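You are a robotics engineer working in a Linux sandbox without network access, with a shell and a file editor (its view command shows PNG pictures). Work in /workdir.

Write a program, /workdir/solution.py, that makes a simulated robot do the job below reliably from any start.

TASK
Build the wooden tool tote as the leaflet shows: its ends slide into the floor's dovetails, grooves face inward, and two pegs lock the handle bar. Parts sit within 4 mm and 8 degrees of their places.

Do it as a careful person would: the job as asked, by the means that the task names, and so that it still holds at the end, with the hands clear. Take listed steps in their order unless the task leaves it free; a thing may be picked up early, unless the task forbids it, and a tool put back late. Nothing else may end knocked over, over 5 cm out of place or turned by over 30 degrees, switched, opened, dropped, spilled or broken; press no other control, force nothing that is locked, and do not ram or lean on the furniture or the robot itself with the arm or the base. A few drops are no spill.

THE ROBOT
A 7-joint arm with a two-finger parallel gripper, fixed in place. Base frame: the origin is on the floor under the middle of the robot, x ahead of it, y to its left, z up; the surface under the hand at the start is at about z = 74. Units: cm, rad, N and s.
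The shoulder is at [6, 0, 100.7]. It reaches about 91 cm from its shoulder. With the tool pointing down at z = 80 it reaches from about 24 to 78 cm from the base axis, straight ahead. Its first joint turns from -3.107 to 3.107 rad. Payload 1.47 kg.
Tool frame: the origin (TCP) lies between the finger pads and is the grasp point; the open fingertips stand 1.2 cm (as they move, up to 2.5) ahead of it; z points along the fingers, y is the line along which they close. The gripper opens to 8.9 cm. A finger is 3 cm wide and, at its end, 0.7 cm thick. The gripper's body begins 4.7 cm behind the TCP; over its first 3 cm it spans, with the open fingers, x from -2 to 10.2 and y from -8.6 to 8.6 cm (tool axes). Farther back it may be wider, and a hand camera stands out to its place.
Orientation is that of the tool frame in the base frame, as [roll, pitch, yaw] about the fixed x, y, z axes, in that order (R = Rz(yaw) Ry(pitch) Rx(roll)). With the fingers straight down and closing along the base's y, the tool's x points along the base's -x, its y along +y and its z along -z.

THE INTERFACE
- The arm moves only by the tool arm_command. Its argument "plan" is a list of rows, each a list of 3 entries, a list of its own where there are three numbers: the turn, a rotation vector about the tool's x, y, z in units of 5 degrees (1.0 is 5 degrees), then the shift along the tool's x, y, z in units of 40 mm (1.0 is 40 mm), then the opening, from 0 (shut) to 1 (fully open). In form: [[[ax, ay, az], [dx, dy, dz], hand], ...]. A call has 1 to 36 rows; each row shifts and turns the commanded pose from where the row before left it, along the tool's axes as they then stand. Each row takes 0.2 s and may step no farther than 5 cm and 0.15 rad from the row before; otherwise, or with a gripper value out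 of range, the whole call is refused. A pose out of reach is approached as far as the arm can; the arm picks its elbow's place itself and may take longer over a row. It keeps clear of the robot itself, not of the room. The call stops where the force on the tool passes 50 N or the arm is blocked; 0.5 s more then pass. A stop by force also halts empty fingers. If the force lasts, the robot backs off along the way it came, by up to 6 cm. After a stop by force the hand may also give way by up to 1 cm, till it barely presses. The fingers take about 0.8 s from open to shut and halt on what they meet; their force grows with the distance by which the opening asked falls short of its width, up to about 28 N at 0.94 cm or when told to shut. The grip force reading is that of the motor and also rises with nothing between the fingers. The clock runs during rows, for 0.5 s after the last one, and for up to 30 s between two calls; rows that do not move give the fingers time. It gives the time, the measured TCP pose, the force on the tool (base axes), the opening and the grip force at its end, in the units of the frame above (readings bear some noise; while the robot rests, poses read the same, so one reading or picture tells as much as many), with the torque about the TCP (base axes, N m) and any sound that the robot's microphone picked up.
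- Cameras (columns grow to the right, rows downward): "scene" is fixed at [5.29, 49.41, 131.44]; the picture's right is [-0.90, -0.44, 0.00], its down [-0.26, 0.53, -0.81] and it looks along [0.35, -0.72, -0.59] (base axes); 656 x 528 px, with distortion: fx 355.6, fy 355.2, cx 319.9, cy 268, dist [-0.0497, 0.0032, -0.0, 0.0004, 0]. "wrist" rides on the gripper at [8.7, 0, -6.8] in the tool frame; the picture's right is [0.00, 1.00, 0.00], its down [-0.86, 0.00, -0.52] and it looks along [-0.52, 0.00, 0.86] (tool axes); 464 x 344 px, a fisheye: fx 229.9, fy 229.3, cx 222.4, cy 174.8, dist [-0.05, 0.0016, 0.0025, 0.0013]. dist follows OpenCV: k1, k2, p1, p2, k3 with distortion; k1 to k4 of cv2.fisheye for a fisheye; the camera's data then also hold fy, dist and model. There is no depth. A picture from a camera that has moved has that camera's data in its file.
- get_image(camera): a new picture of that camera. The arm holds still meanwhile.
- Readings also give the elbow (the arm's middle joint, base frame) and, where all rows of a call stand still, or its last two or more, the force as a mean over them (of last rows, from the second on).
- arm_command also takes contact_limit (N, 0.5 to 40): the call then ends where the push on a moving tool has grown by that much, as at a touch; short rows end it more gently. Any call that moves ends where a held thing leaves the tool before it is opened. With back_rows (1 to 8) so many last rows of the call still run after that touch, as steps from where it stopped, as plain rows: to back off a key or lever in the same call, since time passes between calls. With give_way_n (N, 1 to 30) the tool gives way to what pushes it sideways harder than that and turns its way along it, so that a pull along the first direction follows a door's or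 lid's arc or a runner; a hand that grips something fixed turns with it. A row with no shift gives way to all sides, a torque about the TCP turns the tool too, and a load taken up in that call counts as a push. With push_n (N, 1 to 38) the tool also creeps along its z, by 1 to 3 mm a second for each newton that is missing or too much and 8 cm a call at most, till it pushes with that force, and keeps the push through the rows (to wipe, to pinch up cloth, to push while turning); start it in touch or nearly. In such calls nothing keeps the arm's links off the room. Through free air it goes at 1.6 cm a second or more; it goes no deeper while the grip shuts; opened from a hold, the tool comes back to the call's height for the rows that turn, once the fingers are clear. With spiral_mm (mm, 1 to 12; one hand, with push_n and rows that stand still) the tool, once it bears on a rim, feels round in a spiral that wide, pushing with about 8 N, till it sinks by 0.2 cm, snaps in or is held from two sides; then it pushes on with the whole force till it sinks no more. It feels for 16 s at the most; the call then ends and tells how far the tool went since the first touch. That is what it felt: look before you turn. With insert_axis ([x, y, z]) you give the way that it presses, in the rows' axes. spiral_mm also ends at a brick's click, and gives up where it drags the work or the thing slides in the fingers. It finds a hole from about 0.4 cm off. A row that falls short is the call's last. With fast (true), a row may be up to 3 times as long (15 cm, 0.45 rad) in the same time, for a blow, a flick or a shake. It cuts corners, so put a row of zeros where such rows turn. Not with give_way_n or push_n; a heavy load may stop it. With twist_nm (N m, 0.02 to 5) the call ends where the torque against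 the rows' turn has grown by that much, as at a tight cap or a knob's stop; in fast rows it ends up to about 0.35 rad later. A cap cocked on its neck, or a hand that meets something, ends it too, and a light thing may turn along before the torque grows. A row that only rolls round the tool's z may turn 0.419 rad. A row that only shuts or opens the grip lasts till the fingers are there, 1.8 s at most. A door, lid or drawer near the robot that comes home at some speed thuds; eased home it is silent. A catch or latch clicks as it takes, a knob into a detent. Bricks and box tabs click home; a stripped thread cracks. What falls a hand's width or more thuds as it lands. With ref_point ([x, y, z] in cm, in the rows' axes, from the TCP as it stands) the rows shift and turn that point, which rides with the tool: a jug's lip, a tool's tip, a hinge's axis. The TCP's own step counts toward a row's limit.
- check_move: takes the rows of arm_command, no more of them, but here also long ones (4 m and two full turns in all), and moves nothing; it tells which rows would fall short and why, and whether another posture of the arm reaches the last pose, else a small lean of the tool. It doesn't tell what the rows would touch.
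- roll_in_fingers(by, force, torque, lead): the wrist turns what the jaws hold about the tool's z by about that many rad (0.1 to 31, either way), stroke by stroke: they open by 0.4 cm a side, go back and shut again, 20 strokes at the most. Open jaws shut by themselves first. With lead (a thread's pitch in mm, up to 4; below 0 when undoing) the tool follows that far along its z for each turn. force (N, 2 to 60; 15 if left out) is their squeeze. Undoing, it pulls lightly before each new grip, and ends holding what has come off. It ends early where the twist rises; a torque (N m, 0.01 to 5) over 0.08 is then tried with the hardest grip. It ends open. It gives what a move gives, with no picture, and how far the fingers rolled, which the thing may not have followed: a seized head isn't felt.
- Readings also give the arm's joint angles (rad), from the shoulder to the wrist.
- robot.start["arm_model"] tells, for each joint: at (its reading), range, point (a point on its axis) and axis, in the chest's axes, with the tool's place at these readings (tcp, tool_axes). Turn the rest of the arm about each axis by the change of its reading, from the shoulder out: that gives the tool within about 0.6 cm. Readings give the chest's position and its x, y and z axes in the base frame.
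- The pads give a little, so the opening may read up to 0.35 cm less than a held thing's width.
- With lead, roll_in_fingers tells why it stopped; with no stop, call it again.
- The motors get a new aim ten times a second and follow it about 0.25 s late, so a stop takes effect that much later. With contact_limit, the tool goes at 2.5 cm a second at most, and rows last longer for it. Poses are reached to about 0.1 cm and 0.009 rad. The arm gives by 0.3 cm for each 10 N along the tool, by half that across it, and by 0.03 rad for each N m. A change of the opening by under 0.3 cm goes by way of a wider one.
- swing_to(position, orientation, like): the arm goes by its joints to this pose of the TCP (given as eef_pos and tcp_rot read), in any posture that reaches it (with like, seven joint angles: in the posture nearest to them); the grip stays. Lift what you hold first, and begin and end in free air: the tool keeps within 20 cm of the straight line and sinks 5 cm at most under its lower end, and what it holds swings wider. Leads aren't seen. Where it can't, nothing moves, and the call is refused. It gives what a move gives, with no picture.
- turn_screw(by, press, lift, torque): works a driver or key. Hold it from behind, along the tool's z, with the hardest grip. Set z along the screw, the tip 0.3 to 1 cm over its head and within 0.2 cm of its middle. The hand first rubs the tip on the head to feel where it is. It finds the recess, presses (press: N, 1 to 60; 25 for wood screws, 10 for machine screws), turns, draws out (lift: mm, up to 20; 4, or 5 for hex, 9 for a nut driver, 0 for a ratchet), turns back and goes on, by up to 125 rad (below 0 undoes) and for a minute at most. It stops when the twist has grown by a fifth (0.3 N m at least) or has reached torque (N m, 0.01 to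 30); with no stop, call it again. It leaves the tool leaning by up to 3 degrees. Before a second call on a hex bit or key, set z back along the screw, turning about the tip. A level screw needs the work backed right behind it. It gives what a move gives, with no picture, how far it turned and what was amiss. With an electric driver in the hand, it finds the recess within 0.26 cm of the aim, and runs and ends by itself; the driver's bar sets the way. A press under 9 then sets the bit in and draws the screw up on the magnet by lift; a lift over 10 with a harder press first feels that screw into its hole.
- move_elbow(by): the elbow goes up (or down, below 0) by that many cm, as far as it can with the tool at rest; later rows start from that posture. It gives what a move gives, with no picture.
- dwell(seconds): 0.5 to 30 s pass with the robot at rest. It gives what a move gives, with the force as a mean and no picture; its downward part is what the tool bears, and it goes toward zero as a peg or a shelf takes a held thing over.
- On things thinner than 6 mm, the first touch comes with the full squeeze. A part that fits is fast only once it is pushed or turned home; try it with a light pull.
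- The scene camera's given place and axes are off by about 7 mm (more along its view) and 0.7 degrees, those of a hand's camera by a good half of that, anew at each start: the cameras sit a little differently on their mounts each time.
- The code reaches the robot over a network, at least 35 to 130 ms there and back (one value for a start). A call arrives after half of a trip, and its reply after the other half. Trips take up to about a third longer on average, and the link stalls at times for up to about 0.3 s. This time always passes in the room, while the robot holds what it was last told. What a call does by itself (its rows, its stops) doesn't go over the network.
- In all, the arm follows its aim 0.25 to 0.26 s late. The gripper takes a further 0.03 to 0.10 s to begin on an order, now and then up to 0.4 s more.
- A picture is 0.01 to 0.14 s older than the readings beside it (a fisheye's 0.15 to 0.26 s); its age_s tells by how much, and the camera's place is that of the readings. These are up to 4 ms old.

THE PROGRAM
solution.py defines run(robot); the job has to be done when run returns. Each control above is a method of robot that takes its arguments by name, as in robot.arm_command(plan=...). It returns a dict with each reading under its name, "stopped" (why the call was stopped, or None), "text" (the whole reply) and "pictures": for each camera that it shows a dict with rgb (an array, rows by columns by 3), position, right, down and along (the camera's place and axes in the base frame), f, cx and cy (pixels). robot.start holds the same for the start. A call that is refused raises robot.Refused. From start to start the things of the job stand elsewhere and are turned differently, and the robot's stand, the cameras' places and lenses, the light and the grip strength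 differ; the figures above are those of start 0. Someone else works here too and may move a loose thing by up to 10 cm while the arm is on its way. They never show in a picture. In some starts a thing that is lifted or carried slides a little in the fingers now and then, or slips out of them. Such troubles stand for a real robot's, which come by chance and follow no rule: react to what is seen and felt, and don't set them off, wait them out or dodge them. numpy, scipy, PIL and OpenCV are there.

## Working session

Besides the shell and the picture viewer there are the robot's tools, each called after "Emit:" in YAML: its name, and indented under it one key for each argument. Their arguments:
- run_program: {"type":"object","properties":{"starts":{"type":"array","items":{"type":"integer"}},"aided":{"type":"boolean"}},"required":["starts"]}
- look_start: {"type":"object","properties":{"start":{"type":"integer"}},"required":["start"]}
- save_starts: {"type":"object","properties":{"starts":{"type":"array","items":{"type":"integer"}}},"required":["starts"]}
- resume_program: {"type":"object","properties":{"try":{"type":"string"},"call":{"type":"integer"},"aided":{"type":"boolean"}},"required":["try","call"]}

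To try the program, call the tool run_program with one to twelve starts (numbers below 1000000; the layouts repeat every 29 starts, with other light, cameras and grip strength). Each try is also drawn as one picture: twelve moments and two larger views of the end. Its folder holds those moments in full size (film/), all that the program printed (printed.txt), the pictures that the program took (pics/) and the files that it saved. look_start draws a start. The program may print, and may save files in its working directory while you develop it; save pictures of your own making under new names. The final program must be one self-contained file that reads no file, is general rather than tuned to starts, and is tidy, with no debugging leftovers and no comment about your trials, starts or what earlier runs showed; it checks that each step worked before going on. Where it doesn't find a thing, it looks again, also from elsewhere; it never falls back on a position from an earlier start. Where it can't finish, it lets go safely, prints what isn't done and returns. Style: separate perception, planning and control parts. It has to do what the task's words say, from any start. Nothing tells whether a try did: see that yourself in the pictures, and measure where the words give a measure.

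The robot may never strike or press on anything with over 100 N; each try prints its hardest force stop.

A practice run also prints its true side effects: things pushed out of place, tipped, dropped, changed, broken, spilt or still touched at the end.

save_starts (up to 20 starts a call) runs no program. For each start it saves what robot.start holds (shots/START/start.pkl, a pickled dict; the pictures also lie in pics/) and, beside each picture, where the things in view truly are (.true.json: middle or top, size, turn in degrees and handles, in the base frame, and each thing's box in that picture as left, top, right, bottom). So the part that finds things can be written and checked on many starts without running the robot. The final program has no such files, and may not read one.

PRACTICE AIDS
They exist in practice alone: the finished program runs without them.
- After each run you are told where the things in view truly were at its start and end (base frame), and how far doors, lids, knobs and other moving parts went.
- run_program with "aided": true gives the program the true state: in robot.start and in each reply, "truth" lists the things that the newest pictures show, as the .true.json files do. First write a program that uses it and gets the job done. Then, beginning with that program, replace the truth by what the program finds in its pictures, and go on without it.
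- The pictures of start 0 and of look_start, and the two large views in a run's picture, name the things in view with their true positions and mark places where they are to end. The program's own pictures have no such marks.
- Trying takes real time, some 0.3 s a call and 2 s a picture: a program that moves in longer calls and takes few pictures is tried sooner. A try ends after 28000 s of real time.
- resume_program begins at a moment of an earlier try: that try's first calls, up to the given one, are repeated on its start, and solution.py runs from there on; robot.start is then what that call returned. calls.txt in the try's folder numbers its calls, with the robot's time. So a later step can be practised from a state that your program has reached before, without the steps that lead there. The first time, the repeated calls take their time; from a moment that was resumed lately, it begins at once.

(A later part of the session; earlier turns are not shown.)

```bash
cd /workdir; cat src/1_kit.py; sed -n 330,573p src/2_perception.py
```

```text
# ======================================================================================
# The kit and the hand
# ======================================================================================

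TABLE_Z = 74.0
BOARD_THICKNESS = 1.2
FLOOR_TOP = 1.8
SLOT_X = 11.5          # the dovetail slots, from the middle of the floor
TAIL_HEIGHT = 0.9
SHOULDER_Z = 6.6       # on an end: where its grooves open
GROOVE_Y = 5.61        # on an end: the middle of its grooves
GROOVE_FOOT_Z = 2.0
WINDOW_Z = (10.8, 13.1)
NOTCH_Z = 2.75         # on a side: where its tenons begin
PEG_HOLE_X = 12.8
PEG_SHANK = 3.3
LEVELS = (-BOARD_THICKNESS, 0.0, 0.4, 0.87, 1.2, FLOOR_TOP, 2.2, 2.4)    # table, board and the tops of what is on it


def end_shape():
    """Upright on its tail, with the grooves towards -x."""
    def half(z):
        return 4.8 - 2.42 * (z - SHOULDER_Z) / (14.5 - SHOULDER_Z)

    def slab(z0, z1, y0=None):
        left = [-half(z) if y0 is None else y0 for z in (z0, z1)]
        return prism(0, -0.6, 0.6, [(left[0], z0), (half(z0), z0), (half(z1), z1), (left[1], z1)])

    tail = np.vstack([box(-0.45, 0.45, -4.55, 4.55, 0, 0), box(-0.3, 0.3, -4.9, 4.9, TAIL_HEIGHT, TAIL_HEIGHT)])
    return Shape([tail, box(-0.6, 0.6, -6.9, 6.9, TAIL_HEIGHT, GROOVE_FOOT_Z),
                  box(-0.6, 0.6, -5.04, 5.04, GROOVE_FOOT_Z, SHOULDER_Z),
                  slab(SHOULDER_Z, WINDOW_Z[0]), slab(WINDOW_Z[1], 14.5)]
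                 + mirrored([box(-0.6, 0.6, 6.18, 6.9, GROOVE_FOOT_Z, SHOULDER_Z),
                             box(0.0, 0.6, 5.04, 6.18, GROOVE_FOOT_Z, SHOULDER_Z),
                             slab(*WINDOW_Z, y0=1.075)], 1))


def side_shape():
    """Upright along x, with the grooves towards +y."""
    return Shape([box(-10.85, 10.85, -0.5, 0.1, 0, 7.2)]
                 + mirrored([box(10.85, 11.45, -0.5, 0.5, NOTCH_Z, 7.2), box(0.47, 5.03, 0.1, 0.5, 0, 7.2),
                             box(5.97, 10.85, 0.1, 0.5, 0, 7.2)], 0))


def bar_shape():
    """Along x about its middle, with the peg holes along z."""
    tip = np.vstack([box(13.6, 15.0, -1, 1, -1, 1), box(15.3, 15.3, -0.7, 0.7, -0.7, 0.7)])
    return Shape([box(-12, 12, -1, 1, -1, 1)] + mirrored([tip] + mirrored([box(12, 13.6, 0.57, 1, -1, 1)], 1), 0))


def floor_shape():
    middle = prism(1, -5, 5, [(-10.92, 0.87), (10.92, 0.87), (11.12, FLOOR_TOP), (-11.12, FLOOR_TOP)])
    lip = prism(1, -5, 5, [(12.08, 0.87), (14, 0.87), (14, FLOOR_TOP), (11.88, FLOOR_TOP)])
    return Shape([box(-14, 14, -5, 5, 0, 0.87), middle] + mirrored([lip], 0))


END, SIDE, BAR, FLOOR = end_shape(), side_shape(), bar_shape(), floor_shape()
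DIVIDER = Shape([box(-0.4, 0.4, -5.45, 5.45, 0, 5.67)])
PEG = Shape([np.vstack([box(-0.4, 0.4, -0.23, 0.23, 0, 0), box(-0.58, 0.58, -0.41, 0.41, 0.3, PEG_SHANK)]),
             box(-0.58, 0.58, -1.18, 1.18, PEG_SHANK, 4.97)])

# Where the board's racks hold the parts.
RACKS = {
    "first end": (END, shift(-20, -7)),
    "second end": (END, shift(-26.8, -7) @ turn("z", 180)),
    "first side": (SIDE, shift(27, -6.3) @ turn("z", 180)),
    "second side": (SIDE, shift(27, -12.5)),
    "first divider": (DIVIDER, shift(-22.5, 8.5)),
    "second divider": (DIVIDER, shift(-30, 8.5)),
    "third divider": (DIVIDER, shift(-33.5, -7)),
    "handle bar": (BAR, shift(0, 11.8, 2.2)),
    "first peg": (PEG, shift(25, 6, 0.4)),
    "second peg": (PEG, shift(31, 6, 0.4)),
}


def fittings_shape():
    """The stops, rests and rails that are fixed to the board."""
    rails = {END: mirrored([box(0.68, 1.46, -3.5, 3.5, 0, 2.4)], 0),
             SIDE: mirrored([box(-4.5, 4.5, 0.58, 1.36, 0, 2.2)], 1),
             DIVIDER: mirrored([box(0.48, 1.26, -3, 3, 0, 1.8)], 0)}
    stops = mirrored([box(12.4, 14, 5.08, 6.06, 0, 0.7)], 1) + [box(14.08, 15.05, -3.5, 3.5, 0, 0.7)]
    peg_block = [box(23, 33, 4.8, 5.48, 0, 2.4), box(23, 33, 6.52, 7.2, 0, 2.4), box(23, 33, 5.48, 6.52, 0, 0.4)]
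    peg_block += [box(x0, x1, 5.48, 6.52, 0.4, 2.4) for x0, x1 in ((23, 24.3), (25.7, 30.3), (31.7, 33))]
    return Shape(mirrored(stops + [box(8.4, 9.6, 10, 13.6, 0, 1.2)], 0) + peg_block
                 + [apply(T, rail) for shape, T in RACKS.values() for rail in rails.get(shape, [])])


FITTINGS = fittings_shape()
BOARD = Shape([box(-39, 39, -15, 15, -BOARD_THICKNESS, 0)], gap=0.5)

# Where the leaflet may stand, if it is right behind the board.
LEAFLET_SPACE = Solid([prism(0, -38, 38, [(16.6, -BOARD_THICKNESS), (30, 25), (45, 25), (45, -BOARD_THICKNESS)])])

FULL_OPENING = 8.92
CAMERA_MOUNT = pose((8.66, 0, -6.76), Rotation.from_euler("zy", (90, -31.15), degrees=True).as_matrix())


def fingertip_lead(opening):
    """How far the fingertips stand ahead of the TCP."""
    return -2.98 + np.sqrt(5.5 ** 2 - (opening / 2 - 0.9) ** 2)


@functools.lru_cache(maxsize=None)
def hand_shape(opening, with_camera=True):
    """Fingers, knuckles, body and camera in the tool frame."""
    y, tip = opening / 2, fingertip_lead(opening)
    swing = np.arcsin((y - 0.9) / 5.5) + 0.49
    elbow = np.array([3.5, -9.0]) + 5.5 * np.array([np.sin(swing), np.cos(swing)])
    blade = prism(0, -1.6, 1.6, [(y, tip), (y + 0.7, tip), (y + 1.2, tip - 1.8), (y + 1.2, tip - 3.8), (y, tip - 3.8)])
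    bracket = prism(0, -1.3, 1.3, [(y, tip - 3.8), (y + 1.6, tip - 3.8), (y + 3.3, tip - 5.9), (y + 3.3, tip - 6.8),
                                   (1.4, -7.5), (y, tip - 5.2)])
    knuckle = prism(0, -0.65, 0.65, [(y + 2.6, tip - 5.6), elbow + (0, 0.3), elbow - (0, 0.5), (3.5, -9.6)])
    body = np.vstack([box(-2, 2, -4.4, 4.4, -4.7, -4.7), box(-2.2, 2.2, -5.3, 5.3, -5.6, -5.6),
                      box(-3.6, 3.6, -4.6, 4.6, -14.5, -14.5)])
    motor, wrist = box(-5.8, -3, -1.8, 1.8, -12.2, -8), box(-3.9, 3.9, -3.9, 3.9, -26, -14.5)
    pieces = mirrored([blade, bracket, knuckle], 1) + [body, motor, wrist]
    if with_camera:
        pieces += [apply(CAMERA_MOUNT, box(-1.8, 1.8, -1.4, 1.4, -2.5, 0)),
                   np.vstack([box(8.6, 9.4, -0.7, 0.7, -8.4, -8.4), box(3.4, 4.4, -0.7, 0.7, -13, -13)])]
    return Shape(pieces, gap=0.6)

            gain = 0.03 if suspect else 0.1 if height() < top - 0.15 else 0.2
            if confirmed() < before + gain or gap(start, self.grip.T) < LEAST_SLIDE:
                self.grip.T = start
        return self.grip.T is not start

    def lean_of(self, end, views):
        """How far the window of a seated end is off its slot; 0 where the views show too little of it."""
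        seated = end.T
        tilted = [seated @ turn("y", angle) for angle in np.linspace(-9, 9, 13)]
        support = self.refit(views, end, end, TILTED, tilted, gain=0.1)
        window, end.T = apply(end.T, (0, 0, WINDOW_Z[1])), seated
        return abs(abs(window[0]) - SLOT_X) if support.balance > 15 else 0.0

    def _equations(self, edges, frames):
        self.tool.T = edges.view.tool
        slopes = [edges.slopes(f) for f in frames]
        J = np.hstack([np.zeros((len(edges.uv), 6)) if s is None else s for s in slopes])
        weight = edges.weight * edges.found * edges.strength
        shared_error = np.bincount(edges.lines, weight)[edges.lines] / LINE_WORTH
        return J, edges.misses(), weight / (1 + shared_error)

    def _support(self, matches):
        totals = {}
        for e in matches:
            self.tool.T = e.view.tool
            totals[e.body] = totals.get(e.body, 0) + np.array([e.weight @ e.confirmed(), e.weight.sum()])
        support = collections.defaultdict(lambda: Support(0.0, 0.0))
        for body, (good, total) in totals.items():
            support[body] = Support(good / (total + 2), good - 2 * (total - good))
        return support

    def learn_spread(self, views):
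        """Measures how far the camera of these views puts edges to their dark side."""
        matches = [e for view in views for e in self.edges(view, self.bodies(), 2)]
        shifted = total = 0.0
        for e in matches:
            self.tool.T = e.view.tool
            miss = e.misses()
            weight = e.weight * e.found * (np.abs(miss) < 1.2) * e.contrast
            shifted, total = shifted + weight @ miss, total + weight @ e.contrast
        views[0].camera.spread += shifted / (total + 5)

    def guess_kit(self, views):
        """The board's pose that best explains where the views show wood, and how well it does."""
        heights, z = np.arange(0.6, 14, 1.8), self.kit.T[2, 3]

        def lattice(reach):
            axis = np.arange(-reach, reach + 1.0)
            return np.stack(np.meshgrid(heights, axis, axis, indexing="ij")[::-1], -1)

        cells = lattice(42)
        wooden = [b for b in self.bodies() if b is not self.board and b.shape is not BAR]
        distance = np.min([b.shape.distance(apply(inverse(b.T), cells)) for b in wooden], axis=0)
        wood = distance < 0.3
        bare = (distance > 1.5) & (BOARD.distance(cells) < 1)
        pattern = (wood / wood.sum() - bare / bare.sum()).astype(np.float32)

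        room, evidence = lattice(120) + (0, 0, z), 0
        for view in views:
            self.tool.T = view.tool
            uv = view.project(room)
            evidence = evidence + (view.nearest(view.woodness, uv) - 0.3) * view.covers(uv) / len(views)
        evidence = evidence.astype(np.float32)

        def best_at(angle):
            M = cv2.getRotationMatrix2D((42, 42), -float(angle), 1)
            score = sum(cv2.matchTemplate(e, cv2.warpAffine(p, M, p.shape), cv2.TM_CCORR)
                        for e, p in zip(evidence, pattern))
            y, x = np.unravel_index(score.argmax(), score.shape)
            return score[y, x], x - 78.0, y - 78.0, angle

        rough = max(best_at(angle) for angle in range(0, 360, 5))[3]
        score, x, y, angle = max(best_at(angle) for angle in rough + np.arange(-4, 4.1, 0.5))
        return score, shift(x, y, z) @ turn("z", angle)


class Clues:
    """What a view shows that no known body explains, mapped onto the board's plane as seen from the camera."""
    CORNER, PIXEL, SIZE, BINS = np.array([-56.0, -34.0]), 0.2, np.array([560, 340]), 8

    def __init__(self, world, view):
        plane = np.moveaxis(np.indices(self.SIZE), 0, -1) * self.PIXEL + self.CORNER
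        plane = np.dstack([plane, np.zeros(self.SIZE)])
        rays = apply(world.kit.T, plane.reshape(-1, 3))

        def mask(index):
            return ndimage.binary_erosion(np.isin(np.arange(len(rays)), index).reshape(self.SIZE))

        in_view = mask(world.in_sight(view, rays, []))
        bare = mask(world.in_sight(view, rays, [body for body in world.bodies() if body is not world.board]))
        self.eye = world.place_of(view.camera)[:3, 3]
        uv = view.project(rays).reshape(*self.SIZE, 2)
        wood = 2 * view.nearest(view.woodness, uv) - 1
        self.wood = bare * np.where(BOARD.distance(plane) < 2, wood, np.minimum(wood, 0))

        tone = view.sample(view.tone, uv)
        du, dv = (cv2.Sobel(tone, cv2.CV_32F, *order) / 4 for order in ((0, 1), (1, 0)))
        strength = np.minimum(np.sqrt((du ** 2 + dv ** 2).sum(2)) / 40, 1)
        direction = np.arctan2(2 * (du * dv).sum(2), (du ** 2 - dv ** 2).sum(2)) / 2 + np.pi / 2
        known = np.zeros((self.BINS, *self.SIZE), bool)
        for body in world.bodies():
            index = world.in_sight(view, apply(body.world(), body.shape.points), world.bodies())
            T, points, steps = world.place_of(body), body.shape.points[index], body.shape.steps[index]
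            known[self._edge_cells(apply(T, points), apply(T, points + steps))] = True
        known = ndimage.maximum_filter(known, (3, 4, 4), mode="wrap")
        self.edges = np.array([strength * np.maximum(np.cos(2 * (direction - k * np.pi / self.BINS)), 0) ** 3
                               for k in range(self.BINS)]) * ~known
        self.edges = (ndimage.gaussian_filter(self.edges, (0, 0.8, 0.8)) - 0.15) * in_view * ~known

    def _spots(self, points):
        rays = points - self.eye
        return (self.eye[:2] + rays[..., :2] * self.eye[2] / np.maximum(-rays[..., 2:], 1) - self.CORNER) / self.PIXEL

    def _cells(self, spots):
        return tuple(np.moveaxis(np.clip((spots + 0.5).astype(int), 0, self.SIZE - 1), -1, 0))

    def _edge_cells(self, points, next_points):
        spots = self._spots(points)
        step = self._spots(next_points) - spots
        bins = np.rint(np.arctan2(step[..., 1], step[..., 0]) * self.BINS / np.pi).astype(int) % self.BINS
        return (bins, *self._cells(spots))

    def wood_at(self, points):
        """1 where the view shows new wood, -1 where it shows none, 0 where it cannot tell."""
        return self.wood[self._cells(self._spots(points))]

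    def scores(self, T, shape, surface):
        """How much of the new wood and the new edges a shape would account for at each of the poses."""
        eye = np.einsum("nji,nj->ni", T[:, :3, :3], self.eye - T[:, :3, 3])
        points, normals = surface
        area = np.maximum((unit(eye[:, None] - points) * normals).sum(-1), 0) / np.linalg.norm(normals, axis=1).sum()
        some = slice(None, None, max(1, len(shape.points) // 90))
        ends = shape.points[some], shape.points[some] + shape.steps[some]
        facing = np.einsum("npd,pfd->npf", eye[:, None] - ends[0], shape.faces[some]).max(-1) > 0
        edges = self.edges[self._edge_cells(apply(T, ends[0]), apply(T, ends[1]))]
        return (self.wood_at(apply(T, points)) * area).sum(1) + (edges * facing).mean(1)


class Search:
    """Finds a missing part however it lies, given views and some poses that it had lately."""

    def __init__(self, world, part, views, trail):
        self.world, self.part, self.views, self.trail = world, part, views, np.array(trail)
        self.room = world.room(part)
        self.random = np.random.default_rng(len(views))
        self.surface = part.shape.surface(100)
        self.hull = np.vstack([self.surface[0], part.shape.corners[::3]])
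        self.clues = [Clues(world, view) for view in views if view.fisheye]

    def _scores(self, T):
        afloat_or_sunk = np.maximum(np.abs(self.room.clearance(T, self.hull, order=0)) - 0.3, 0)
        return np.mean([c.scores(T, self.part.shape, self.surface) for c in self.clues], axis=0) - 0.04 * afloat_or_sunk

    def _guesses(self, count):
        """Resting poses at new wood or near the trail, turned as on the trail or with some face about level."""
        random, shape = self.random, self.part.shape

        def scatter(*sizes):
            return random.normal(size=(count, 3)) * random.choice(sizes, (count, 1))

        cells = np.mgrid[-40:40:0.7, -19:17:0.7, 0.3:12:0.7].reshape(3, -1).T
        odds = np.maximum(sum(c.wood_at(cells) for c in self.clues) - 1, 1e-6) ** 2
        at_wood = cells[random.choice(len(cells), count, p=odds / odds.sum())]
        trail = self.trail[random.integers(len(self.trail), size=count)]
        near_trail = apply(trail, [shape.middle])[:, 0] + scatter(1, 4)
        level = (Rotation.from_rotvec(np.outer(random.uniform(0, 2 * np.pi, count), (0, 0, 1)))
                 * Rotation.create_group("O")[random.integers(24, size=count)])
        kept, from_wood = random.random((2, count, 1)) < np.array([0.3, 0.5])[:, None, None]
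        rotations = Rotation.from_matrix(np.where(kept[..., None], trail[:, :3, :3], level.as_matrix()))
        rotations = Rotation.from_rotvec(scatter(0.01, 0.1, 0.5)) * rotations
        anchors = np.where(from_wood, self.hull[random.integers(len(self.hull), size=count)], shape.middle)
        positions = np.where(from_wood, at_wood, near_trail) - rotations.apply(anchors)
        return self.room.lowered(poses(positions, rotations), self.hull)

    def _climb(self, T, tries=30):
        """Improves each pose by ever smaller random steps; returns them with the best first."""
        shape, count = self.part.shape, len(T) * tries
        for size in np.geomspace(1, 0.06, 22):
            steps = self.random.normal(size=(count, 6)) * size * (self.random.random((count, 6)) < 0.5)
            steps[::tries] = 0
            moves = poses(steps[:, :3], Rotation.from_rotvec(steps[:, 3:] * 2.5 / shape.size.max()))
            trials = np.repeat(T, tries, axis=0) @ shift(*shape.middle) @ moves @ shift(*-shape.middle)
            scores = self._scores(trials).reshape(len(T), tries)
            T = trials[np.arange(len(T)) * tries + scores.argmax(1)]
        return T[np.argsort(-scores.max(1))]

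    def _candidates(self):
        shape, guesses = self.part.shape, self._guesses(40000)
        scores = np.concatenate([self._scores(batch) for batch in np.split(guesses, 40)])
        flips = [pose()] + [shape.turned(axis, 180) for axis in "xyz"]
        found = []
        for T in self._climb(guesses[np.argsort(-scores)[:60]]):
            if len(found) < 20 and all(gap(T, other) > 1.5 for other in found):
                found += [T @ flip for flip in flips]
        return found + [T @ shape.turned("x", 90) for T in found[::4] if shape is BAR]

    def _tried(self, T, uncertainty, reaches=(7, 4, 3, 2)):
        """Matches the part's edges from a pose."""
        part = self.part
        part.T = T
        support = self.world.fit(self.views, {part: uncertainty}, [part], reaches)[part]
        return Finding(abs(self.room.clearance(part.T, part.shape.skin)) < 0.35, support.balance, support.share, part.T)

    def _borne(self, T):
        """Whether the part would have something under it on all sides of its middle."""
        shape = self.part.shape
        touching = shape.skin[self.room.clearance(shift(z=-0.1) @ T, shape.skin[:, None]) < 0.15]
        spokes = apply(T, touching) - apply(T, shape.middle)
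        return all((spokes @ turn("z", angle)[:3, 0] > -0.7).any() for angle in range(0, 360, 30))

    def _holes_seen(self, T):
        """How much more of the rims of the bar's peg holes the views confirm than deny, where they face them."""
        self.part.T, total = T, 0.0
        for view in self.views:
            for e in self.world.edges(view, [self.part], 2):
                x, y, z = e.points.T
                rays = unit(apply(inverse(self.part.world()), view.camera.world()[:3, 3]) - e.points)
                rims = (np.abs(np.abs(x) - PEG_HOLE_X) < 0.85) & (np.abs(y) < 0.6) & (np.abs(z) > 0.99)
                total += (e.weight * rims * (z * rays[:, 2] > 0.5)) @ (2 * e.confirmed() - 1)
        return total

    def run(self, likely):
        """Tries the best candidates and the likely poses; keeps the best and tells whether it convinces.

        A level pose is preferred to a tilted one that the pictures do not support clearly better.
        """
        world, part, merit = self.world, self.part, operator.attrgetter("rests", "balance")
        part.parent = world.kit
        world.missing.discard(part)
        findings = sorted((self._tried(T, ANYHOW) for T in self._candidates() + likely), key=merit)
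        part.T = findings[-1].T
        world.refit(self.views, part, part, ANYHOW, lengthwise(part))
        best = self._tried(part.T, ANYHOW)
        starts = [settled(T, part.shape, 20) for T in [finding.T for finding in (best, *findings[-8:])] + likely]
        level = [self._tried(T, resting(T), reaches) for T in starts if vertical_axes(T).any()
                 for reaches in ((7, 4, 3, 2), (3, 2))]
        rivals = [finding for finding in level if finding.rests and finding.balance > 0.55 * best.balance
                  and (finding.share > best.share - 0.04 or finding.balance > best.balance - 4)
                  and self._borne(finding.T)]
        best = max(rivals, key=merit, default=best)
        part.T = max(best.T, best.T @ turn("x", 90), key=self._holes_seen) if part.shape is BAR else best.T
        if not (best.rests and best.share > 0.7 and best.balance > 8):
            world.missing.add(part)
        return part not in world.missing
```

```bash
cd /workdir; sed -n 1,330p src/2_perception.py
```

```text
# ======================================================================================
# Perception
# ======================================================================================

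# How far a frame may be off, as three shifts and three turns in its own axes.
ANYHOW = (0.7, 0.7, 0.7, 0.1, 0.1, 0.1)
NUDGED = (0.3, 0.3, 0.03, 0.0005, 0.0005, 0.006)
SEATED = (0.15, 0.15, 0.02, 0.005, 0.01, 0.01)
TILTED = (0.1, 0.08, 0.02, 0.003, 0.05, 0.003)
IN_STOPS = (0.04, 0.04, 0.004, 0.0005, 0.0005, 0.002)
IN_PLAY = (0.06, 0.06, 0.02, 0.003, 0.003, 0.002)
HELD_FAST = (0.03, 0.03, 0.02, 0.002, 0.002, 0.002)
STEADY = (0.05, 0.05, 0.05, 0.001, 0.001, 0.001)
SLID = (0.2, 0.03, 0.6, 0.002, 0.06, 0.002)

MODEL_ERROR = 0.09     # an edge that is seen within this distance, or within a pixel, counts as confirmed
LEAST_SLIDE = 0.27     # a smaller slide in the fingers cannot be told from the parts' rounded corners
LINE_WORTH = 3.0       # the points along one straight edge err together, so they count as this many at most


# The share of a body's edges that pictures confirm, and the amount confirmed less twice the amount denied.
Support = collections.namedtuple("Support", "share balance")

# A pose at which a part may lie, its support, and whether it would rest on something there.
Finding = collections.namedtuple("Finding", "rests balance share T")


def vertical_axes(T):
    return np.abs(T[2, :3]) > 0.9999


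def resting(T):
    """How far a loose part at this pose on the board may be off. One that lies level only shifts and swivels."""
    upright = vertical_axes(T)
    if not upright.any():
        return 0.3, 0.3, 0.3, 0.02, 0.02, 0.02
    return (*np.where(upright, 0.004, 0.3), *np.where(upright, 0.02, 0.001))


def lengthwise(part):
    """Poses along a long part, most of whose edges match wherever it is taken to be along them."""
    return [part.T @ shift(x) for x in np.linspace(-10.5, 10.5, 31) if part.shape.size[0] > 20]


def slid(grip, tool):
    """Poses of the grip frame in which the held part has sunk and swivelled between the pads."""
    down = unit(-tool[2, :3] * (1, 0, 1))
    return [shift(*(far * down)) @ grip.T @ turn("y", angle)
            for far, angle in itertools.product((0, 0.3, 0.6, 1, 1.5, 2.2, 3), range(-12, 13, 4))]


def levelled(T, shape, axis):
    """The pose turned about the shape's middle till one of its axes is vertical."""
    up, middle = np.copysign(1, T[2, axis]) * T[:3, axis], shift(*apply(T, shape.middle))
    tilt = unit(np.cross(up, (0, 0, 1))) * np.arccos(min(up[2], 1))
    return middle @ from_vector(np.r_[0, 0, 0, tilt]) @ inverse(middle) @ T


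def settled(T, shape, degrees=10):
    """The pose made level and set on the nearest level surface, if it is so within the angle."""
    if np.abs(T[2, :3]).max() < np.cos(np.radians(degrees)):
        return T
    T = levelled(T, shape, np.argmax(np.abs(T[2, :3])))
    rise = min(np.array(LEVELS) - apply(T, shape.corners)[:, 2].min(), key=abs)
    return shift(z=rise) @ T if abs(rise) < 0.3 else T


class Frame:
    """A pose given in a parent frame, and the shape that stands there, if any."""

    def __init__(self, T, parent=None, shape=None, name=""):
        self.T, self.parent, self.shape, self.name = T, parent, shape, name

    def chain(self):
        return (self.parent.chain() if self.parent else []) + [self]

    def world(self):
        return self.parent.world() @ self.T if self.parent else self.T

    def attach(self, parent):
        self.T, self.parent = inverse(parent.world()) @ self.world(), parent


class Camera(Frame):
    """A camera's frame, and by how many pixels its bright patches spread into dark ones."""
    spread = 0.0


def camera_pose(picture):
    U, _, V = np.linalg.svd(np.array([picture["right"], picture["down"], picture["along"]]).T)
    return pose(picture["position"], U @ V)


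class View:
    """One picture, with the frame of its camera and the hand as it then stood."""

    def __init__(self, picture, camera, tool, opening):
        self.camera, self.tool = camera, tool
        self.focal = np.array([picture["f"], picture["fy"]])
        self.centre = np.array([picture["cx"], picture["cy"]])
        self.dist = np.array(picture["dist"], float)
        self.fisheye = picture["model"] == "fisheye"
        self.hand = hand_shape(round(opening, 1), with_camera=not self.fisheye)
        self.rgb = picture["rgb"].astype(np.float32)
        self.tone = 16 * np.sqrt(self.rgb + 4)
        self.size = np.array(self.rgb.shape[1::-1])
        self.woodness = self._woodness()

    def _woodness(self):
        """From 0 for grey, blue or green to 1 for the colours of wood."""
        red, green, blue = cv2.split(np.log(cv2.GaussianBlur(self.rgb, (0, 0), 0.8) + 6))
        warm, rosy = red - blue, red - green
        grey = (np.abs(warm) < 0.3) & (green > 3.6) & (green < 5.4)
        warm, rosy = warm - np.median(warm[grey]), rosy - np.median(rosy[grey])
        return np.clip((warm - 0.12) / 0.15, 0, 1) * np.clip(rosy / 0.06, 0, 1)

    def pixels(self, q):
        """Projects points given in the camera's frame."""
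        k, r = self.dist, np.hypot(q[..., 0], q[..., 1]) + 1e-9
        if self.fisheye:
            t = np.minimum(np.arctan2(r, q[..., 2]), 1.5)
            bent = t * np.polyval([k[3], k[2], k[1], k[0], 1], t * t)
            return q[..., :2] * (bent / r)[..., None] * self.focal + self.centre
        z = np.maximum(q[..., 2], 0.5 * r)
        x, y = q[..., 0] / z, q[..., 1] / z
        r2 = x * x + y * y
        gain = np.polyval([k[4], k[1], k[0], 1], r2)
        return np.stack([x * gain + 2 * k[2] * x * y + k[3] * (r2 + 2 * x * x),
                         y * gain + 2 * k[3] * x * y + k[2] * (r2 + 2 * y * y)], -1) * self.focal + self.centre

    def project(self, points):
        return self.pixels(apply(inverse(self.camera.world()), points))

    def covers(self, uv):
        inside = np.all((uv > 4) & (uv < self.size - 5), axis=-1)
        return inside & (np.linalg.norm(uv - self.centre, axis=-1) < 0.95 * self.focal[0]) if self.fisheye else inside

    def sample(self, image, uv):
        """The image at pixel positions, given as an array of rows, columns and 2."""
        return cv2.remap(image, uv.astype(np.float32), None, cv2.INTER_CUBIC, borderMode=cv2.BORDER_REPLICATE)

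    def nearest(self, image, uv):
        at = np.clip(np.rint(uv).astype(int), 0, self.size - 1)
        return image[at[..., 1], at[..., 0]]


class Edges:
    """The edge points of one body that a view should show, and where it does show them."""

    def __init__(self, view, body, index):
        self.view, self.body = view, body
        self.points, self.lines = body.shape.points[index], body.shape.lines[index]
        T = body.world()
        self.uv = view.project(apply(T, self.points))
        step = view.project(apply(T, self.points + body.shape.steps[index])) - self.uv
        self.along = unit(step)
        self.normal = self.along[:, ::-1] * (1, -1)
        self.weight = np.minimum(np.linalg.norm(step, axis=1) / 5, 1)
        distance = np.linalg.norm(apply(T, self.points) - view.camera.world()[:3, 3], axis=1)
        self.slack = np.maximum(MODEL_ERROR * view.focal[0] / distance, 1)
        self.seen = self.uv
        self.found = np.zeros(len(index), bool)

    def search(self, reach):
        """Finds the strongest step in colour across each edge, within so many pixels."""
        s = np.arange(-reach - 1, reach + 1.01, 0.5)
        line = self.uv[:, None] + s[:, None] * self.normal[:, None]
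        profile = sum(self.view.sample(self.view.tone, line + o * self.along[:, None]) for o in (-1.3, 0, 1.3)) / 3
        change = profile[:, 2:] - profile[:, :-2]
        grey = change.mean(2, keepdims=True)
        g = np.linalg.norm(grey + 2 * (change - grey), axis=2)
        peaks = g[:, 1:-1] * (g[:, 1:-1] >= np.maximum(g[:, 2:], g[:, :-2]))
        i = (np.sqrt(peaks) * np.exp(-0.5 * (s[2:-2] / reach) ** 2)).argmax(1)
        rows = np.arange(len(g))
        a, b, c = g[rows, i], g[rows, i + 1], g[rows, i + 2]
        offset = s[i + 2] + np.clip(0.25 * (a - c) / np.minimum(a - 2 * b + c, -1e-6), -0.5, 0.5)
        light = (profile ** 2).mean(2)
        after, before = light[rows, np.minimum(i + 6, len(s) - 1)], light[rows, np.maximum(i - 2, 0)]
        self.contrast = (after - before) / (after + before)
        self.seen = self.uv + (offset + self.view.camera.spread * self.contrast)[:, None] * self.normal
        self.found = peaks[rows, i] > 5
        self.strength = np.minimum(peaks[rows, i] / 15, 1)

    def misses(self):
        return ((self.view.project(apply(self.body.world(), self.points)) - self.seen) * self.normal).sum(1)

    def confirmed(self):
        return self.found & (np.abs(self.misses()) < self.slack)

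    def slopes(self, frame):
        """How the misses change with a small motion of the frame, in its own axes."""
        sign = (frame in self.body.chain()) - (frame in self.view.camera.chain())
        if not sign:
            return None
        F = frame.world()
        p = apply(self.body.world(), self.points)
        ahead = self.view.project(p[None] + 1e-3 * F[:3, :3].T[:, None]) - self.view.project(p)
        g = 1e3 * (ahead * self.normal).sum(2).T
        return sign * np.c_[g, np.cross(apply(inverse(F), p), g)]


class World:
    """What is known of the board, the parts and the cameras, and the means to match it with pictures."""

    def __init__(self):
        self.kit = Frame(shift(z=TABLE_Z + BOARD_THICKNESS))
        self.tool = Frame(pose())
        self.grip = Frame(pose(), self.tool, name="grip")
        self.wrist_camera = Camera(CAMERA_MOUNT, self.tool)
        self.scene_camera = None
        self.board = Frame(pose(), self.kit, BOARD, "board")
        self.fittings = Frame(pose(), self.kit, FITTINGS, "fittings")
        self.floor = Frame(pose(), self.kit, FLOOR, "floor")
        self.parts = {name: Frame(T, self.kit, shape, name) for name, (shape, T) in RACKS.items()}
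        self.missing = set()

    def bodies(self):
        return [b for b in (self.board, self.fittings, self.floor, *self.parts.values()) if b not in self.missing]

    def place_of(self, frame):
        """A frame's pose on the board."""
        return inverse(self.kit.T) @ frame.world()

    def room(self, without, leeway=0.0):
        """The free space that is left by all known bodies but one and by the leaflet, set back by the leeway."""
        solids = [(body.shape, self.place_of(body)) for body in self.bodies() if body is not without]
        return Room(-BOARD_THICKNESS, solids + [(LEAFLET_SPACE, shift(y=leeway))])

    def view(self, picture, tool, opening):
        if picture["model"] != "fisheye":
            self.scene_camera = self.scene_camera or Camera(camera_pose(picture))
            return View(picture, self.scene_camera, tool, opening)
        finer_axes = camera_pose(picture)[:3, :3] @ CAMERA_MOUNT[:3, :3].T
        return View(picture, self.wrist_camera, pose(tool[:3, 3], finer_axes), opening)

    def in_sight(self, view, points, blockers):
        """Which points, given in the base frame, the view shows."""
        self.tool.T = view.tool
        eye = view.camera.world()[:3, 3]
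        index = np.flatnonzero(view.covers(view.project(points)))
        for solid, T, grow in [(view.hand, view.tool, 0.12)] + [(b.shape, b.world(), -0.015) for b in blockers]:
            back = inverse(T)
            index = index[~solid.hides(apply(back, points[index]), apply(back, eye), grow)]
        return index

    def edges(self, view, bodies, reach):
        """Looks for the bodies' edges near where they should be."""
        self.tool.T = view.tool
        result = []
        for body in bodies:
            index = self.in_sight(view, apply(body.world(), body.shape.points), self.bodies())
            if len(index):
                result.append(Edges(view, body, index))
                result[-1].search(reach)
        if result and reach <= 3:
            self._mute_crowded(result)
        return result

    @staticmethod
    def _mute_crowded(edges):
        """Edges that run side by side within a few pixels blur into one."""
        uv, normal = np.vstack([e.uv for e in edges]), np.vstack([e.normal for e in edges])
        i, j = cKDTree(uv).query_pairs(4.0, output_type="ndarray").T
        apart = np.abs(((uv[i] - uv[j]) * normal[i]).sum(1))
        close = (apart > 0.4) & (apart < 2.5) & (np.abs((normal[i] * normal[j]).sum(1)) > 0.9)
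        scale = np.ones(len(uv))
        scale[np.r_[i[close], j[close]]] = 0.1
        for e, part in zip(edges, np.split(scale, np.cumsum([len(e.uv) for e in edges])[:-1])):
            e.weight = e.weight * part

    def fit(self, views, free, bodies=None, reaches=(6, 3, 2), expected=None):
        """Moves the free frames till the bodies' edges lie on those in the views.

        free gives each frame's uncertainty about its expected pose: three shifts and three turns in
        its own axes. Returns the support that the views give to each body.
        """
        frames = list(free)
        prior = [(expected or {}).get(f, f.T) for f in frames]
        stiffness = 1 / np.concatenate([free[f] for f in frames]) ** 2
        for reach in reaches:
            matches = [e for view in views for e in self.edges(view, bodies or self.bodies(), reach)]
            rows = [self._equations(e, frames) for e in matches]
            if not rows:
                break
            J, miss, weight = (np.concatenate(column) for column in zip(*rows))
            away = np.concatenate([to_vector(inverse(T) @ f.T) for T, f in zip(prior, frames)])
            step = np.zeros(len(away))
            for softness in np.geomspace(reach / 2, reach / 5, 8):
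                w = weight / (1 + ((miss + J @ step) / softness) ** 2) / 0.6 ** 2
                step = -np.linalg.solve((J.T * w) @ J + np.diag(stiffness), (J.T * w) @ miss + stiffness * away)
            for f, change in zip(frames, step.reshape(-1, 6)):
                f.T = f.T @ from_vector(change)
        return self._support(matches)

    def refit(self, views, frame, part, uncertainty, starts, gain=0.0):
        """Matches a part's edges anew from several poses of a frame, in case they have caught on the wrong ones.

        The best match is kept if it raises the share of confirmed edges by the gain. Returns the part's support.
        """
        start = frame.T
        old = self._support([e for view in views for e in self.edges(view, [part], 2)])[part]
        matches = []
        for T, reaches in itertools.product(starts, ((8, 4, 2, 2), (3, 2))):
            frame.T = T
            matches.append((self.fit(views, {frame: uncertainty}, [part], reaches)[part], frame.T))
        new, T = max(matches, key=lambda match: match[0].balance - 3 * gap(start, match[1]), default=(old, start))
        support, frame.T = (new, T) if new.balance > old.balance + 6 and new.share > old.share + gain else (old, start)
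        return support

    def follow_slide(self, views, part, suspect):
        """Moves the grip frame after a held part that has slid, if the edges that a slide displaces bear that out.

        It takes little evidence where a slide is suspected, and much where the part would not have sunk.
        Tells whether it has slid.
        """
        def height():
            return apply(views[0].tool @ self.grip.T @ part.T, part.shape.middle)[2]

        def confirmed():
            matches = []
            for e in (e for view in views for e in self.edges(view, [part], 2)):
                e.weight = e.weight * np.minimum(((e.slopes(self.grip) * SLID) ** 2).sum(1) / (2 * e.slack) ** 2, 1)
                matches.append(e)
            return self._support(matches)[part].share

        start, top, before = self.grip.T, height(), confirmed()
        if suspect or before < 0.9:
            self.refit(views, self.grip, part, SLID, slid(self.grip, views[0].tool))
            gain = 0.03 if suspect else 0.1 if height() < top - 0.15 else 0.2
```

```bash
cd /workdir; cat dev/lib.py; cat dev/t_resrch2.py; cat dev/t_flat.py; cat dev/debug.py; cat dev/drops.py; cat src/3_control.py
```

```text
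import glob,pickle,time,json
exec(''.join(open(f).read() for f in sorted(glob.glob('/workdir/src/[0-9]*.py'))))
from geo import sheet
np.set_printoptions(linewidth=200,suppress=True,precision=3)
def tool_of(d): return pose(d['eef_pos'],Rotation.from_euler('xyz',d['tcp_rot']).as_matrix())
def overlay(w,view,sc=2,bodies=None,label='',hand=False,crop=None):
    im=cv2.resize(view.rgb[...,::-1].astype(np.uint8),None,fx=sc,fy=sc,interpolation=cv2.INTER_CUBIC)
    for e in w.edges(view,bodies or w.bodies(),2):
        good=e.found&(abs(e.misses())<1)
        for p,g in zip(e.uv,good):
            cv2.circle(im,tuple(int(round(c)) for c in (p+.5)*sc-.5),1 if sc>1.6 else 0,(0,255,0) if g else (0,0,255),-1)
    if hand:
        s=view.hand
        for p in view.project(apply(view.tool,s.points)): cv2.circle(im,tuple(int(round(c)) for c in (p+.5)*sc-.5),0,(255,255,0),-1)
    if crop: im=im[int(crop[2]*sc):int(crop[3]*sc),int(crop[0]*sc):int(crop[1]*sc)].copy()
    cv2.putText(im,label,(10,25),0,.7,(255,0,255),2)
    return im
def truth_kit(s):
    for t in json.load(open(f'/workdir/shots/{s}/pics/000_scene.true.json'))['things']:
        if t['name']=='tote end' and t['yaw']<0:
            T=shift(*t['centre'][:2],75.2)@turn('z',t['yaw']); return T@shift(20,7)
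def restore(w,st):
    fr=dict(kit=w.kit,grip=w.grip,wc=w.wrist_camera,floor=w.floor,tool=w.tool,**w.parts)
    if 'sc' in st['fr']:
        w.scene_camera=w.scene_camera or Camera(pose()); fr['sc']=w.scene_camera
    for k,(T,p,sp) in st['fr'].items():
        fr[k].T=T.copy(); fr[k].parent=fr.get(p)
        if k in('wc','sc'): fr[k].spread=sp
    w.missing={w.parts[m] for m in st['missing']}
def load(run):
    run=str(run); n,_,st=run.partition('_')
    return pickle.load(open(glob.glob(f'/workdir/runs/{int(n):03d}_start{st or "*"}/log.pkl')[0],'rb'))
def at_fit(L,i,when='after'):
    w=World(); restore(w,L[i][when])
    return w,[w.view(L[j]['pic'],L[j]['tool'],L[j]['opening']) for j in L[i]['views']]
def grid(ims,n,out='/workdir/dev/sheet.png'):
    H=max(i.shape[0] for i in ims); W=max(i.shape[1] for i in ims)
    ims=[cv2.copyMakeBorder(i,0,H-i.shape[0],0,W-i.shape[1],0) for i in ims]
    while len(ims)%n: ims.append(0*ims[0])
    cv2.imwrite(out,np.vstack([np.hstack(ims[k:k+n]) for k in range(0,len(ims),n)]))
from lib import *
import sys
ims=[]
for run,i in [a.split(':') for a in sys.argv[1:]]:
    L=load(run); i=int(i); w,V=at_fit(L,i); p=w.parts[L[i]['part']]; old=p.T
    restore(w,L[i]['before']); ok=Search(w,p,V,L[i]['trail']).run(L[i]['likely'])
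    s=w.fit(V,{w.grip:HELD_FAST},[p],(2,))[p]
    print(run,i,ok,'old',np.round(apply(old,p.shape.middle),2),np.round(old[2,:3],2),'new',np.round(apply(p.T,p.shape.middle),2),np.round(p.T[2,:3],2),'%.2f %.0f'%s)
from lib import *
import sys
L=load('30_190')
for i in (28,35,42,49,63,77):
    w,V=at_fit(L,i); p=w.parts['first end']; t=time.time()
    P=Planner(w,p)
    def d(T): c = P.coordinates(T); return '(%.1f %.1f %.1f f%.0f t%.0f,%.0f)' % (*c[:3], *np.degrees(c[3:]))
    print(i,[ (len(h[0]), np.round(h[1].max(initial=0),2)) for h in P.holds])
    for m in itertools.islice(P.moves(rack_joints(END,P.room,True),False),3):
        print('   ',m.width,d(P.place@m.naming@m.grip),d(m.joint.goal@m.grip),np.round(m.grip[:3,3],2),len(P.outline(m,downward(0,0,23),False)))
    if i==42:
        Q=P.supposing(m.joint.goal)
        for m2 in itertools.islice(Q.moves([joint_of(p,w)],True),3): print('      then',m2.width,d(Q.place@m2.naming@m2.grip),d(m2.joint.goal@m2.grip))
        for m2 in itertools.islice(Q.moves(rack_joints(END,P.room),False),3): print('      rack',m2.width,d(Q.place@m2.naming@m2.grip),d(m2.joint.goal@m2.grip))
for sh in (SIDE,DIVIDER,BAR,PEG,END):
    p=[q for q in w.parts.values() if q.shape is sh][0]
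    for oe in (False,True): print([np.round(apply(j.goal,sh.middle),2).tolist() for j in rack_joints(sh,w.room(p),oe)])


# ---- development logging
import pickle, time, traceback, sys
np.set_printoptions(linewidth=200, suppress=True, precision=3)
LOG = []
def _fmt(v): return '[' + ' '.join('%6.2f' % x for x in v[:3]) + ' |' + ' '.join('%4.0f' % (x*1000) for x in v[3:]) + ']'
def _state(w):
    fr = dict(kit=w.kit, grip=w.grip, wc=w.wrist_camera, floor=w.floor, **w.parts)
    if w.scene_camera: fr['sc'] = w.scene_camera
    names = {id(f): k for k, f in fr.items()}; names[id(w.tool)] = 'tool'
    return dict(fr={k: (f.T.copy(), names.get(id(f.parent)), getattr(f, 'spread', 0)) for k, f in fr.items()}, missing=[m.name for m in w.missing])
_B = [None]
KNOWN = ('truth', 't', 'eef_pos', 'tcp_rot', 'ft_force', 'moment', 'width', 'finger_force', 'joint angles', 'stopped', 'text', 'pictures', 'elbow', 'chest position', 'chest axes', "joints allow a turn about the tool's z of")
class _Robot:
    def __init__(s, r): s._r = r; s.start = r.start; s.Refused = r.Refused; s.n = 0
    def __getattr__(s, k):
        f = getattr(s._r, k)
        def g(**kw):
            s.n += 1
            r = f(**kw); b = _B[0]
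            if k == 'get_image': s.truth = r.get('truth')
            if k in ('arm_command', 'swing_to'):
                K = inverse(b.world.kit.T); fo = K[:3, :3] @ np.array(r['ft_force']); mo = K[:3, :3] @ np.array(r['moment'])
                fs = sys._getframe(1); names = []
                while fs and len(names) < 3:
                    if fs.f_code.co_name not in ('_send', 'attempt', 'move', '<genexpr>', 'g', 'h'): names.append(fs.f_code.co_name)
                    fs = fs.f_back
                o = {a: (np.round(v, 2).tolist() if not isinstance(v, bool) else v) for a, v in kw.items() if a not in ('plan', 'like', 'position', 'orientation')}
                A = b.arm.aim
                for row in kw.get('plan', []): A = A @ from_vector(np.r_[np.array(row[1]) * 4, np.array(row[0]) * np.radians(5)])
                Tm = pose(r['eef_pos'], Rotation.from_euler('xyz', r['tcp_rot']).as_matrix())
                e = np.r_[K[:3, :3] @ (Tm[:3, 3] - A[:3, 3]), K[:3, :3] @ to_vector(Tm @ inverse(A))[3:]]
                st = (r['stopped'] or '').replace('the force on the tool changed by as much as was asked', 'TOUCH').split(';')[0]
                extra = {a: r[a] for a in r if a not in KNOWN and a != 'mean force' and not a.startswith('stopped in')}
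                print('%3d %5.1f %-22s n%-2d at %s e%s F %s M %s w %.2f %s %s %s' % (s.n, r['t'], '<'.join(names[:2]), len(kw.get('plan', [])), np.round(apply(K, r['eef_pos']), 2), _fmt(e), np.round(fo, 1), np.round(mo, 2), r['width'], ' '.join('%s=%s' % (a[:2], v) for a, v in o.items()), st, extra or ''), '')
            return r
        return g
_view = World.view
def _v(self, picture, tool, opening):
    v = _view(self, picture, tool, opening); v.id = len(LOG)
    LOG.append(dict(kind='view', pic=picture, tool=tool, opening=opening, call=getattr(_B[0].arm.robot, 'n', 0), truth=_B[0].arm.robot.__dict__.get('truth'))); return v
World.view = _v
_fit = World.fit
def _f(self, views, free, *a, **kw):
    before = _state(self); T0 = {f: f.T for f in free}
    s = _fit(self, views, free, *a, **kw)
    if sys._getframe(1).f_code.co_name in QUIET: return s
    LOG.append(dict(kind='fit', views=[v.id for v in views], before=before, after=_state(self)))
    b = _B[0]; self.tool.T = views[0].tool
    out = ['      fit#%d %s kit%s' % (len(LOG)-1, sys._getframe(2).f_code.co_name, _fmt(to_vector(inverse(T0.get(self.kit, self.kit.T)) @ self.kit.T)))]
    if self.grip in free: out.append('grip' + _fmt(to_vector(self.grip.T)))
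    for p in self.parts.values():
        if (p is b.held) or (p in free and len(views) < 3 and max(free[p]) > 0.07):
            P = inverse(self.floor.world()) @ p.world(); S = SEATS[p.name]
            if gap(P, RACKS[p.name][1]) < gap(P, S): S = RACKS[p.name][1]
            out.append('%s %s s%.2f' % (p.name, _fmt(np.r_[P[:3, 3] - S[:3, 3], to_vector(P @ inverse(S))[3:]]), s[p].share) + ' b%.0f' % s[p].balance)
    print(*out, 'floor s%.2f fit s%.2f' % (s[self.floor].share, s[self.fittings].share), *['LOW %s %.2f %.0f' % (p.name, *s[p]) for p in self.parts.values() if s[p].share < 0.6 and s[p].balance < -5])
    return s
QUIET = ('_tried', 'refit')
World.fit = _f
_run = run
_init = Builder.__init__
def _i(self, robot): _B[0] = self; _init(self, robot)
Builder.__init__ = _i
def run(robot):
    import builtins; out = open('out.txt', 'w'); real = sys.stdout; sys.stdout = out
    t0 = time.process_time()
    try: _run(_Robot(robot))
    except Exception: traceback.print_exc(file=sys.stdout)
    w = _B[0].world
    print('kit', w.kit.T[:3, 3], heading(w.kit.T), 'mount', _fmt(to_vector(inverse(CAMERA_MOUNT) @ w.wrist_camera.T)), 'spread', w.wrist_camera.spread, w.scene_camera.spread, 'cpu', time.process_time() - t0)
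    sys.stdout = real; out.close(); print(''.join(l[:130] + '\n' for l in open('out.txt').read().split('\n') if l.startswith(('Trouble', 'Giving', 'Not done', 'The tote', '** search')) or 'Error' in l))
    pickle.dump(LOG, open('log.pkl', 'wb'))

_srun = Search.run
def _s(self, likely):
    t = time.process_time(); before = _state(self.world); ok = _srun(self, likely); p = self.part
    LOG.append(dict(kind='fit', views=[v.id for v in self.views], before=before, after=_state(self.world), trail=self.trail, likely=likely, part=p.name))
    sup = _fit(self.world, self.views, {self.world.grip: HELD_FAST}, [p], (2,))[p]
    print('** search#%d' % (len(LOG) - 1), p.name, ok, 'mid', apply(p.T, p.shape.middle), 'up', p.T[2, :3], 'head %.0f s%.2f b%.0f  %.0fs' % (heading(p.T), *sup, time.process_time() - t))
    return ok
Search.run = _s
_choose = Builder.choose
def _c(self, planner, joints, exact_only, entered=False):
    t = time.process_time(); n = self.arm.robot.n; m = _choose(self, planner, joints, exact_only, entered)
    def d(T): c = planner.coordinates(T); return '(%.1f %.1f %.1f f%.0f t%.0f,%.0f)' % (*c[:3], *np.degrees(c[3:]))
    if m or exact_only: print('** choose', planner.part.name, 'exact' if exact_only else 'stow', 'entered' if entered else '', m and 'w%.1f %s -> %s' % (m.width, d(planner.place @ m.naming @ m.grip), d(m.joint.goal @ m.grip)), 'checks %d %.1fs' % (self.arm.robot.n - n, time.process_time() - t))
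    return m
Builder.choose = _c

_refit = World.refit
def _r(self, views, frame, part, uncertainty, offsets, gain=0.0):
    T = frame.T; t = time.process_time(); s = _refit(self, views, frame, part, uncertainty, offsets, gain)
    if frame.T is not T: print('      ** refit', part.name, _fmt(to_vector(inverse(T) @ frame.T)), 's%.2f b%.0f %.1fs' % (*s, time.process_time() - t))
    return s
World.refit = _r

_fs = World.follow_slide
def _fs2(self, views, part, gain):
    T = self.grip.T; res = _fs(self, views, part, gain); tr = LOG[views[-1].id].get('truth'); self.tool.T = views[0].tool; m = ''
    if tr:
        mid = apply(part.world(), part.shape.middle); t = min(tr, key=lambda t: np.linalg.norm(t['centre'] - mid)); zs = apply(part.world(), part.shape.corners)[:, 2]
        m = 'truth off %s foot/top %s' % (np.round(self.kit.T[:3, :3].T @ (t['centre'] - mid), 2), np.round(np.array(t['foot_top_z']) - (zs.min(), zs.max()), 2))
    if m or self.grip.T is not T: print('      ** slide', part.name, 'TAKEN' if self.grip.T is not T else 'no', m)
    return res
World.follow_slide = _fs2

_rv = Builder.review
def _rv2(self):
    f = _rv(self); w = self.world
    for name, part in w.parts.items():
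        off, angle = misfit(part, w.floor.T @ SEATS[name], w); print('** review', name, np.round(off, 2), round(angle, 1))
    return f
Builder.review = _rv2

_attempt = Arm.attempt
_D = {}
def _att(self, *legs, **o):
    b = _B[0]
    if not _D:
        _D['rng'] = np.random.default_rng(int(abs(self.robot.start['ft_force'][0] * 1000 + self.robot.start['eef_pos'][0] * 1e5)) + SEED)
        p = np.array(WEIGHTS, float)
        _D['todo'] = set(_D['rng'].choice(list(SEATS), COUNT, replace=False, p=p / p.sum()))
    if sys._getframe(1).f_code.co_name == 'carry' and o.get('contact_limit') == 4 and len(legs) > 3 and b.held.name in _D['todo']:
        _D['todo'].discard(b.held.name)
        aims = self._aims(legs); k = int(_D['rng'].integers(1, len(aims) - 1)); aims = aims[:k + 1]
        for i in range(0, len(aims) - 1, 36): self._send(aims[i:i + 37], **o)
        print('** search DROP', b.held.name, np.round(apply(b.held_pose(), b.held.shape.middle), 1))
        width = self.held_width; self.prepare_opening(width + 0.7); self._send([self.aim] * 9)
        self.hand, self.held_width = 0.0, width; self._send([self.aim] * 2)
        return False
    return _attempt(self, *legs, **o)
Arm.attempt = _att
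SEED, COUNT, WEIGHTS = 1, 3, (2, 2, 2, 2, 1, 1, 1, 3, 1, 1)


# ======================================================================================
# Control
# ======================================================================================

class Slipped(Trouble):
    """The held part has left the fingers."""


class Arm:
    """Moves the tool along straight legs and keeps track of the pose that it was told to hold.

    A leg is a goal pose and the length of the steps towards it; a step takes 0.2 s.
    """

    def __init__(self, robot):
        self.robot = robot
        self._note(robot.start)
        self.aim = self.tool
        self.trail = collections.deque([self.aim], maxlen=10)
        self.hand = min(self.opening / FULL_OPENING, 1.0)
        self.held_width = 0.0

    def _note(self, reply):
        self.reply = reply
        self.tool = pose(reply["eef_pos"], Rotation.from_euler("xyz", reply["tcp_rot"]).as_matrix())
        self.opening = reply["width"]
        self.settled = False

    def _check_grip(self):
        if self.opening < self.held_width - 0.45:
            self.held_width = 0.0
            raise Slipped("it slipped in the fingers")

    def _aims(self, legs):
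        aims = [self.aim]
        for goal, step in legs:
            start = aims[-1]
            way = to_vector(inverse(start) @ goal)
            count = max(np.linalg.norm(way[:3]) / step, np.linalg.norm(way[3:]) / min(0.14, 0.045 * step), 1)
            aims += [between(start, goal, share) for share in np.linspace(0, 1, int(np.ceil(count)) + 1)[1:]]
        return aims

    def _rows(self, aims):
        steps = [to_vector(inverse(a) @ b) for a, b in zip(aims, aims[1:])]
        return [[(s[3:] / np.radians(5)).tolist(), (s[:3] / 4).tolist(), self.hand] for s in steps]

    def _send(self, aims, **options):
        try:
            self._note(self.robot.arm_command(plan=self._rows(aims), **options))
        except self.robot.Refused as refusal:
            raise Trouble(f"a move was refused ({refusal})") from refusal
        arrived = not self.reply["stopped"] and gap(aims[-1], self.tool) < 1.5
        self.aim, self.settled = aims[-1], arrived and gap(aims[-2], aims[-1]) < 0.1
        if "push_n" in options:
            self.aim = self.tool
        elif not arrived:
            passed = [between(a, b, share) for a, b in zip(aims, aims[1:]) for share in np.linspace(0, 1, 11)]
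            self.aim = min(passed, key=lambda T: gap(T, self.tool))
            if gap(self.aim, self.tool) > 0.4:
                self.aim = self.tool
        self.trail.extend(aims[:np.argmin([gap(T, self.aim) for T in aims]) + 1])
        self._check_grip()
        return arrived

    def reaches(self, goals):
        """Whether the arm could go through the poses from where it is."""
        aims = [self.aim] + [T for T, after in zip(goals, goals[1:]) if gap(T, after) > 0.01] + goals[-1:]
        try:
            return "fall short" not in self.robot.check_move(plan=self._rows(aims))["text"]
        except self.robot.Refused:
            return False

    def attempt(self, *legs, **options):
        """Follows the legs; tells whether the tool got to their end."""
        aims = self._aims(legs)
        return all(self._send(aims[i:i + 37], **options) for i in range(0, len(aims) - 1, 36))

    def move(self, *legs, **options):
        if not self.attempt(*legs, **options):
            raise Trouble(f"the arm was stopped ({self.reply['stopped'] or 'out of reach'})")

    def easing(self, goal, start=None, step=2.0):
        """Legs that reach the goal slowly, since the joints then come to rest nearest to their aims."""
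        start = self.aim if start is None else start
        far = gap(start, goal)
        legs = [(between(goal, start, rest / far), s) for rest, s in ((1.2, step), (0.3, 0.3)) if far > 1.2 * rest]
        return legs + [(goal, 0.06)]

    def trim(self):
        """Takes up the offset between the aim and the tool, which is in free air, but for the joints' backlash."""
        self.aim = between(self.aim, self.tool, 1 - 0.1 / max(gap(self.aim, self.tool), 0.2))

    def resistance(self, way):
        """The force with which the tool is pushed back against a direction in the base frame."""
        return -np.dot(self.reply["ft_force"], way)

    def back_off(self):
        """Goes a little way back along the way it came."""
        self.attempt((next((T for T in reversed(self.trail) if gap(T, self.aim) > 0.8), self.trail[0]), 0.4))

    def feel_round(self, way, force, width):
        """Bears on a rim along a direction in the base frame and circles till the held part sinks."""
        self.attempt((self.aim, 1), push_n=force, spiral_mm=10 * width, insert_axis=(way @ self.aim[:3, :3]).tolist())

    def swing(self, goal, joints):
        """Goes to a pose in a posture like the given one, or else straight there."""
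        angles = Rotation.from_matrix(goal[:3, :3]).as_euler("xyz")
        try:
            self._note(self.robot.swing_to(position=goal[:3, 3].tolist(), orientation=angles.tolist(), like=joints))
            self.aim = goal if gap(goal, self.tool) < 0.5 else self.tool
        except self.robot.Refused:
            self.attempt((goal, 3))

    def prepare_opening(self, width):
        """The fingers go to this width during the next move."""
        self.hand, self.held_width = float(np.clip(width / FULL_OPENING, 0, 1)), 0.0

    def set_opening(self, width):
        self.prepare_opening(width)
        self.attempt((self.aim, 1))

    def grip(self, width):
        """Shuts the fingers; tells whether they hold something of about this width."""
        self.set_opening(0)
        self.held_width = self.opening if abs(self.opening - width) < 0.3 + 0.12 * width else 0.0
        return self.held_width > 0

    def picture(self, camera):
        if not self.settled:
            self._note(self.robot.dwell(seconds=0.5))
            self.settled = True
            self._check_grip()
        return self.robot.get_image(camera=camera)["pictures"][camera]
```

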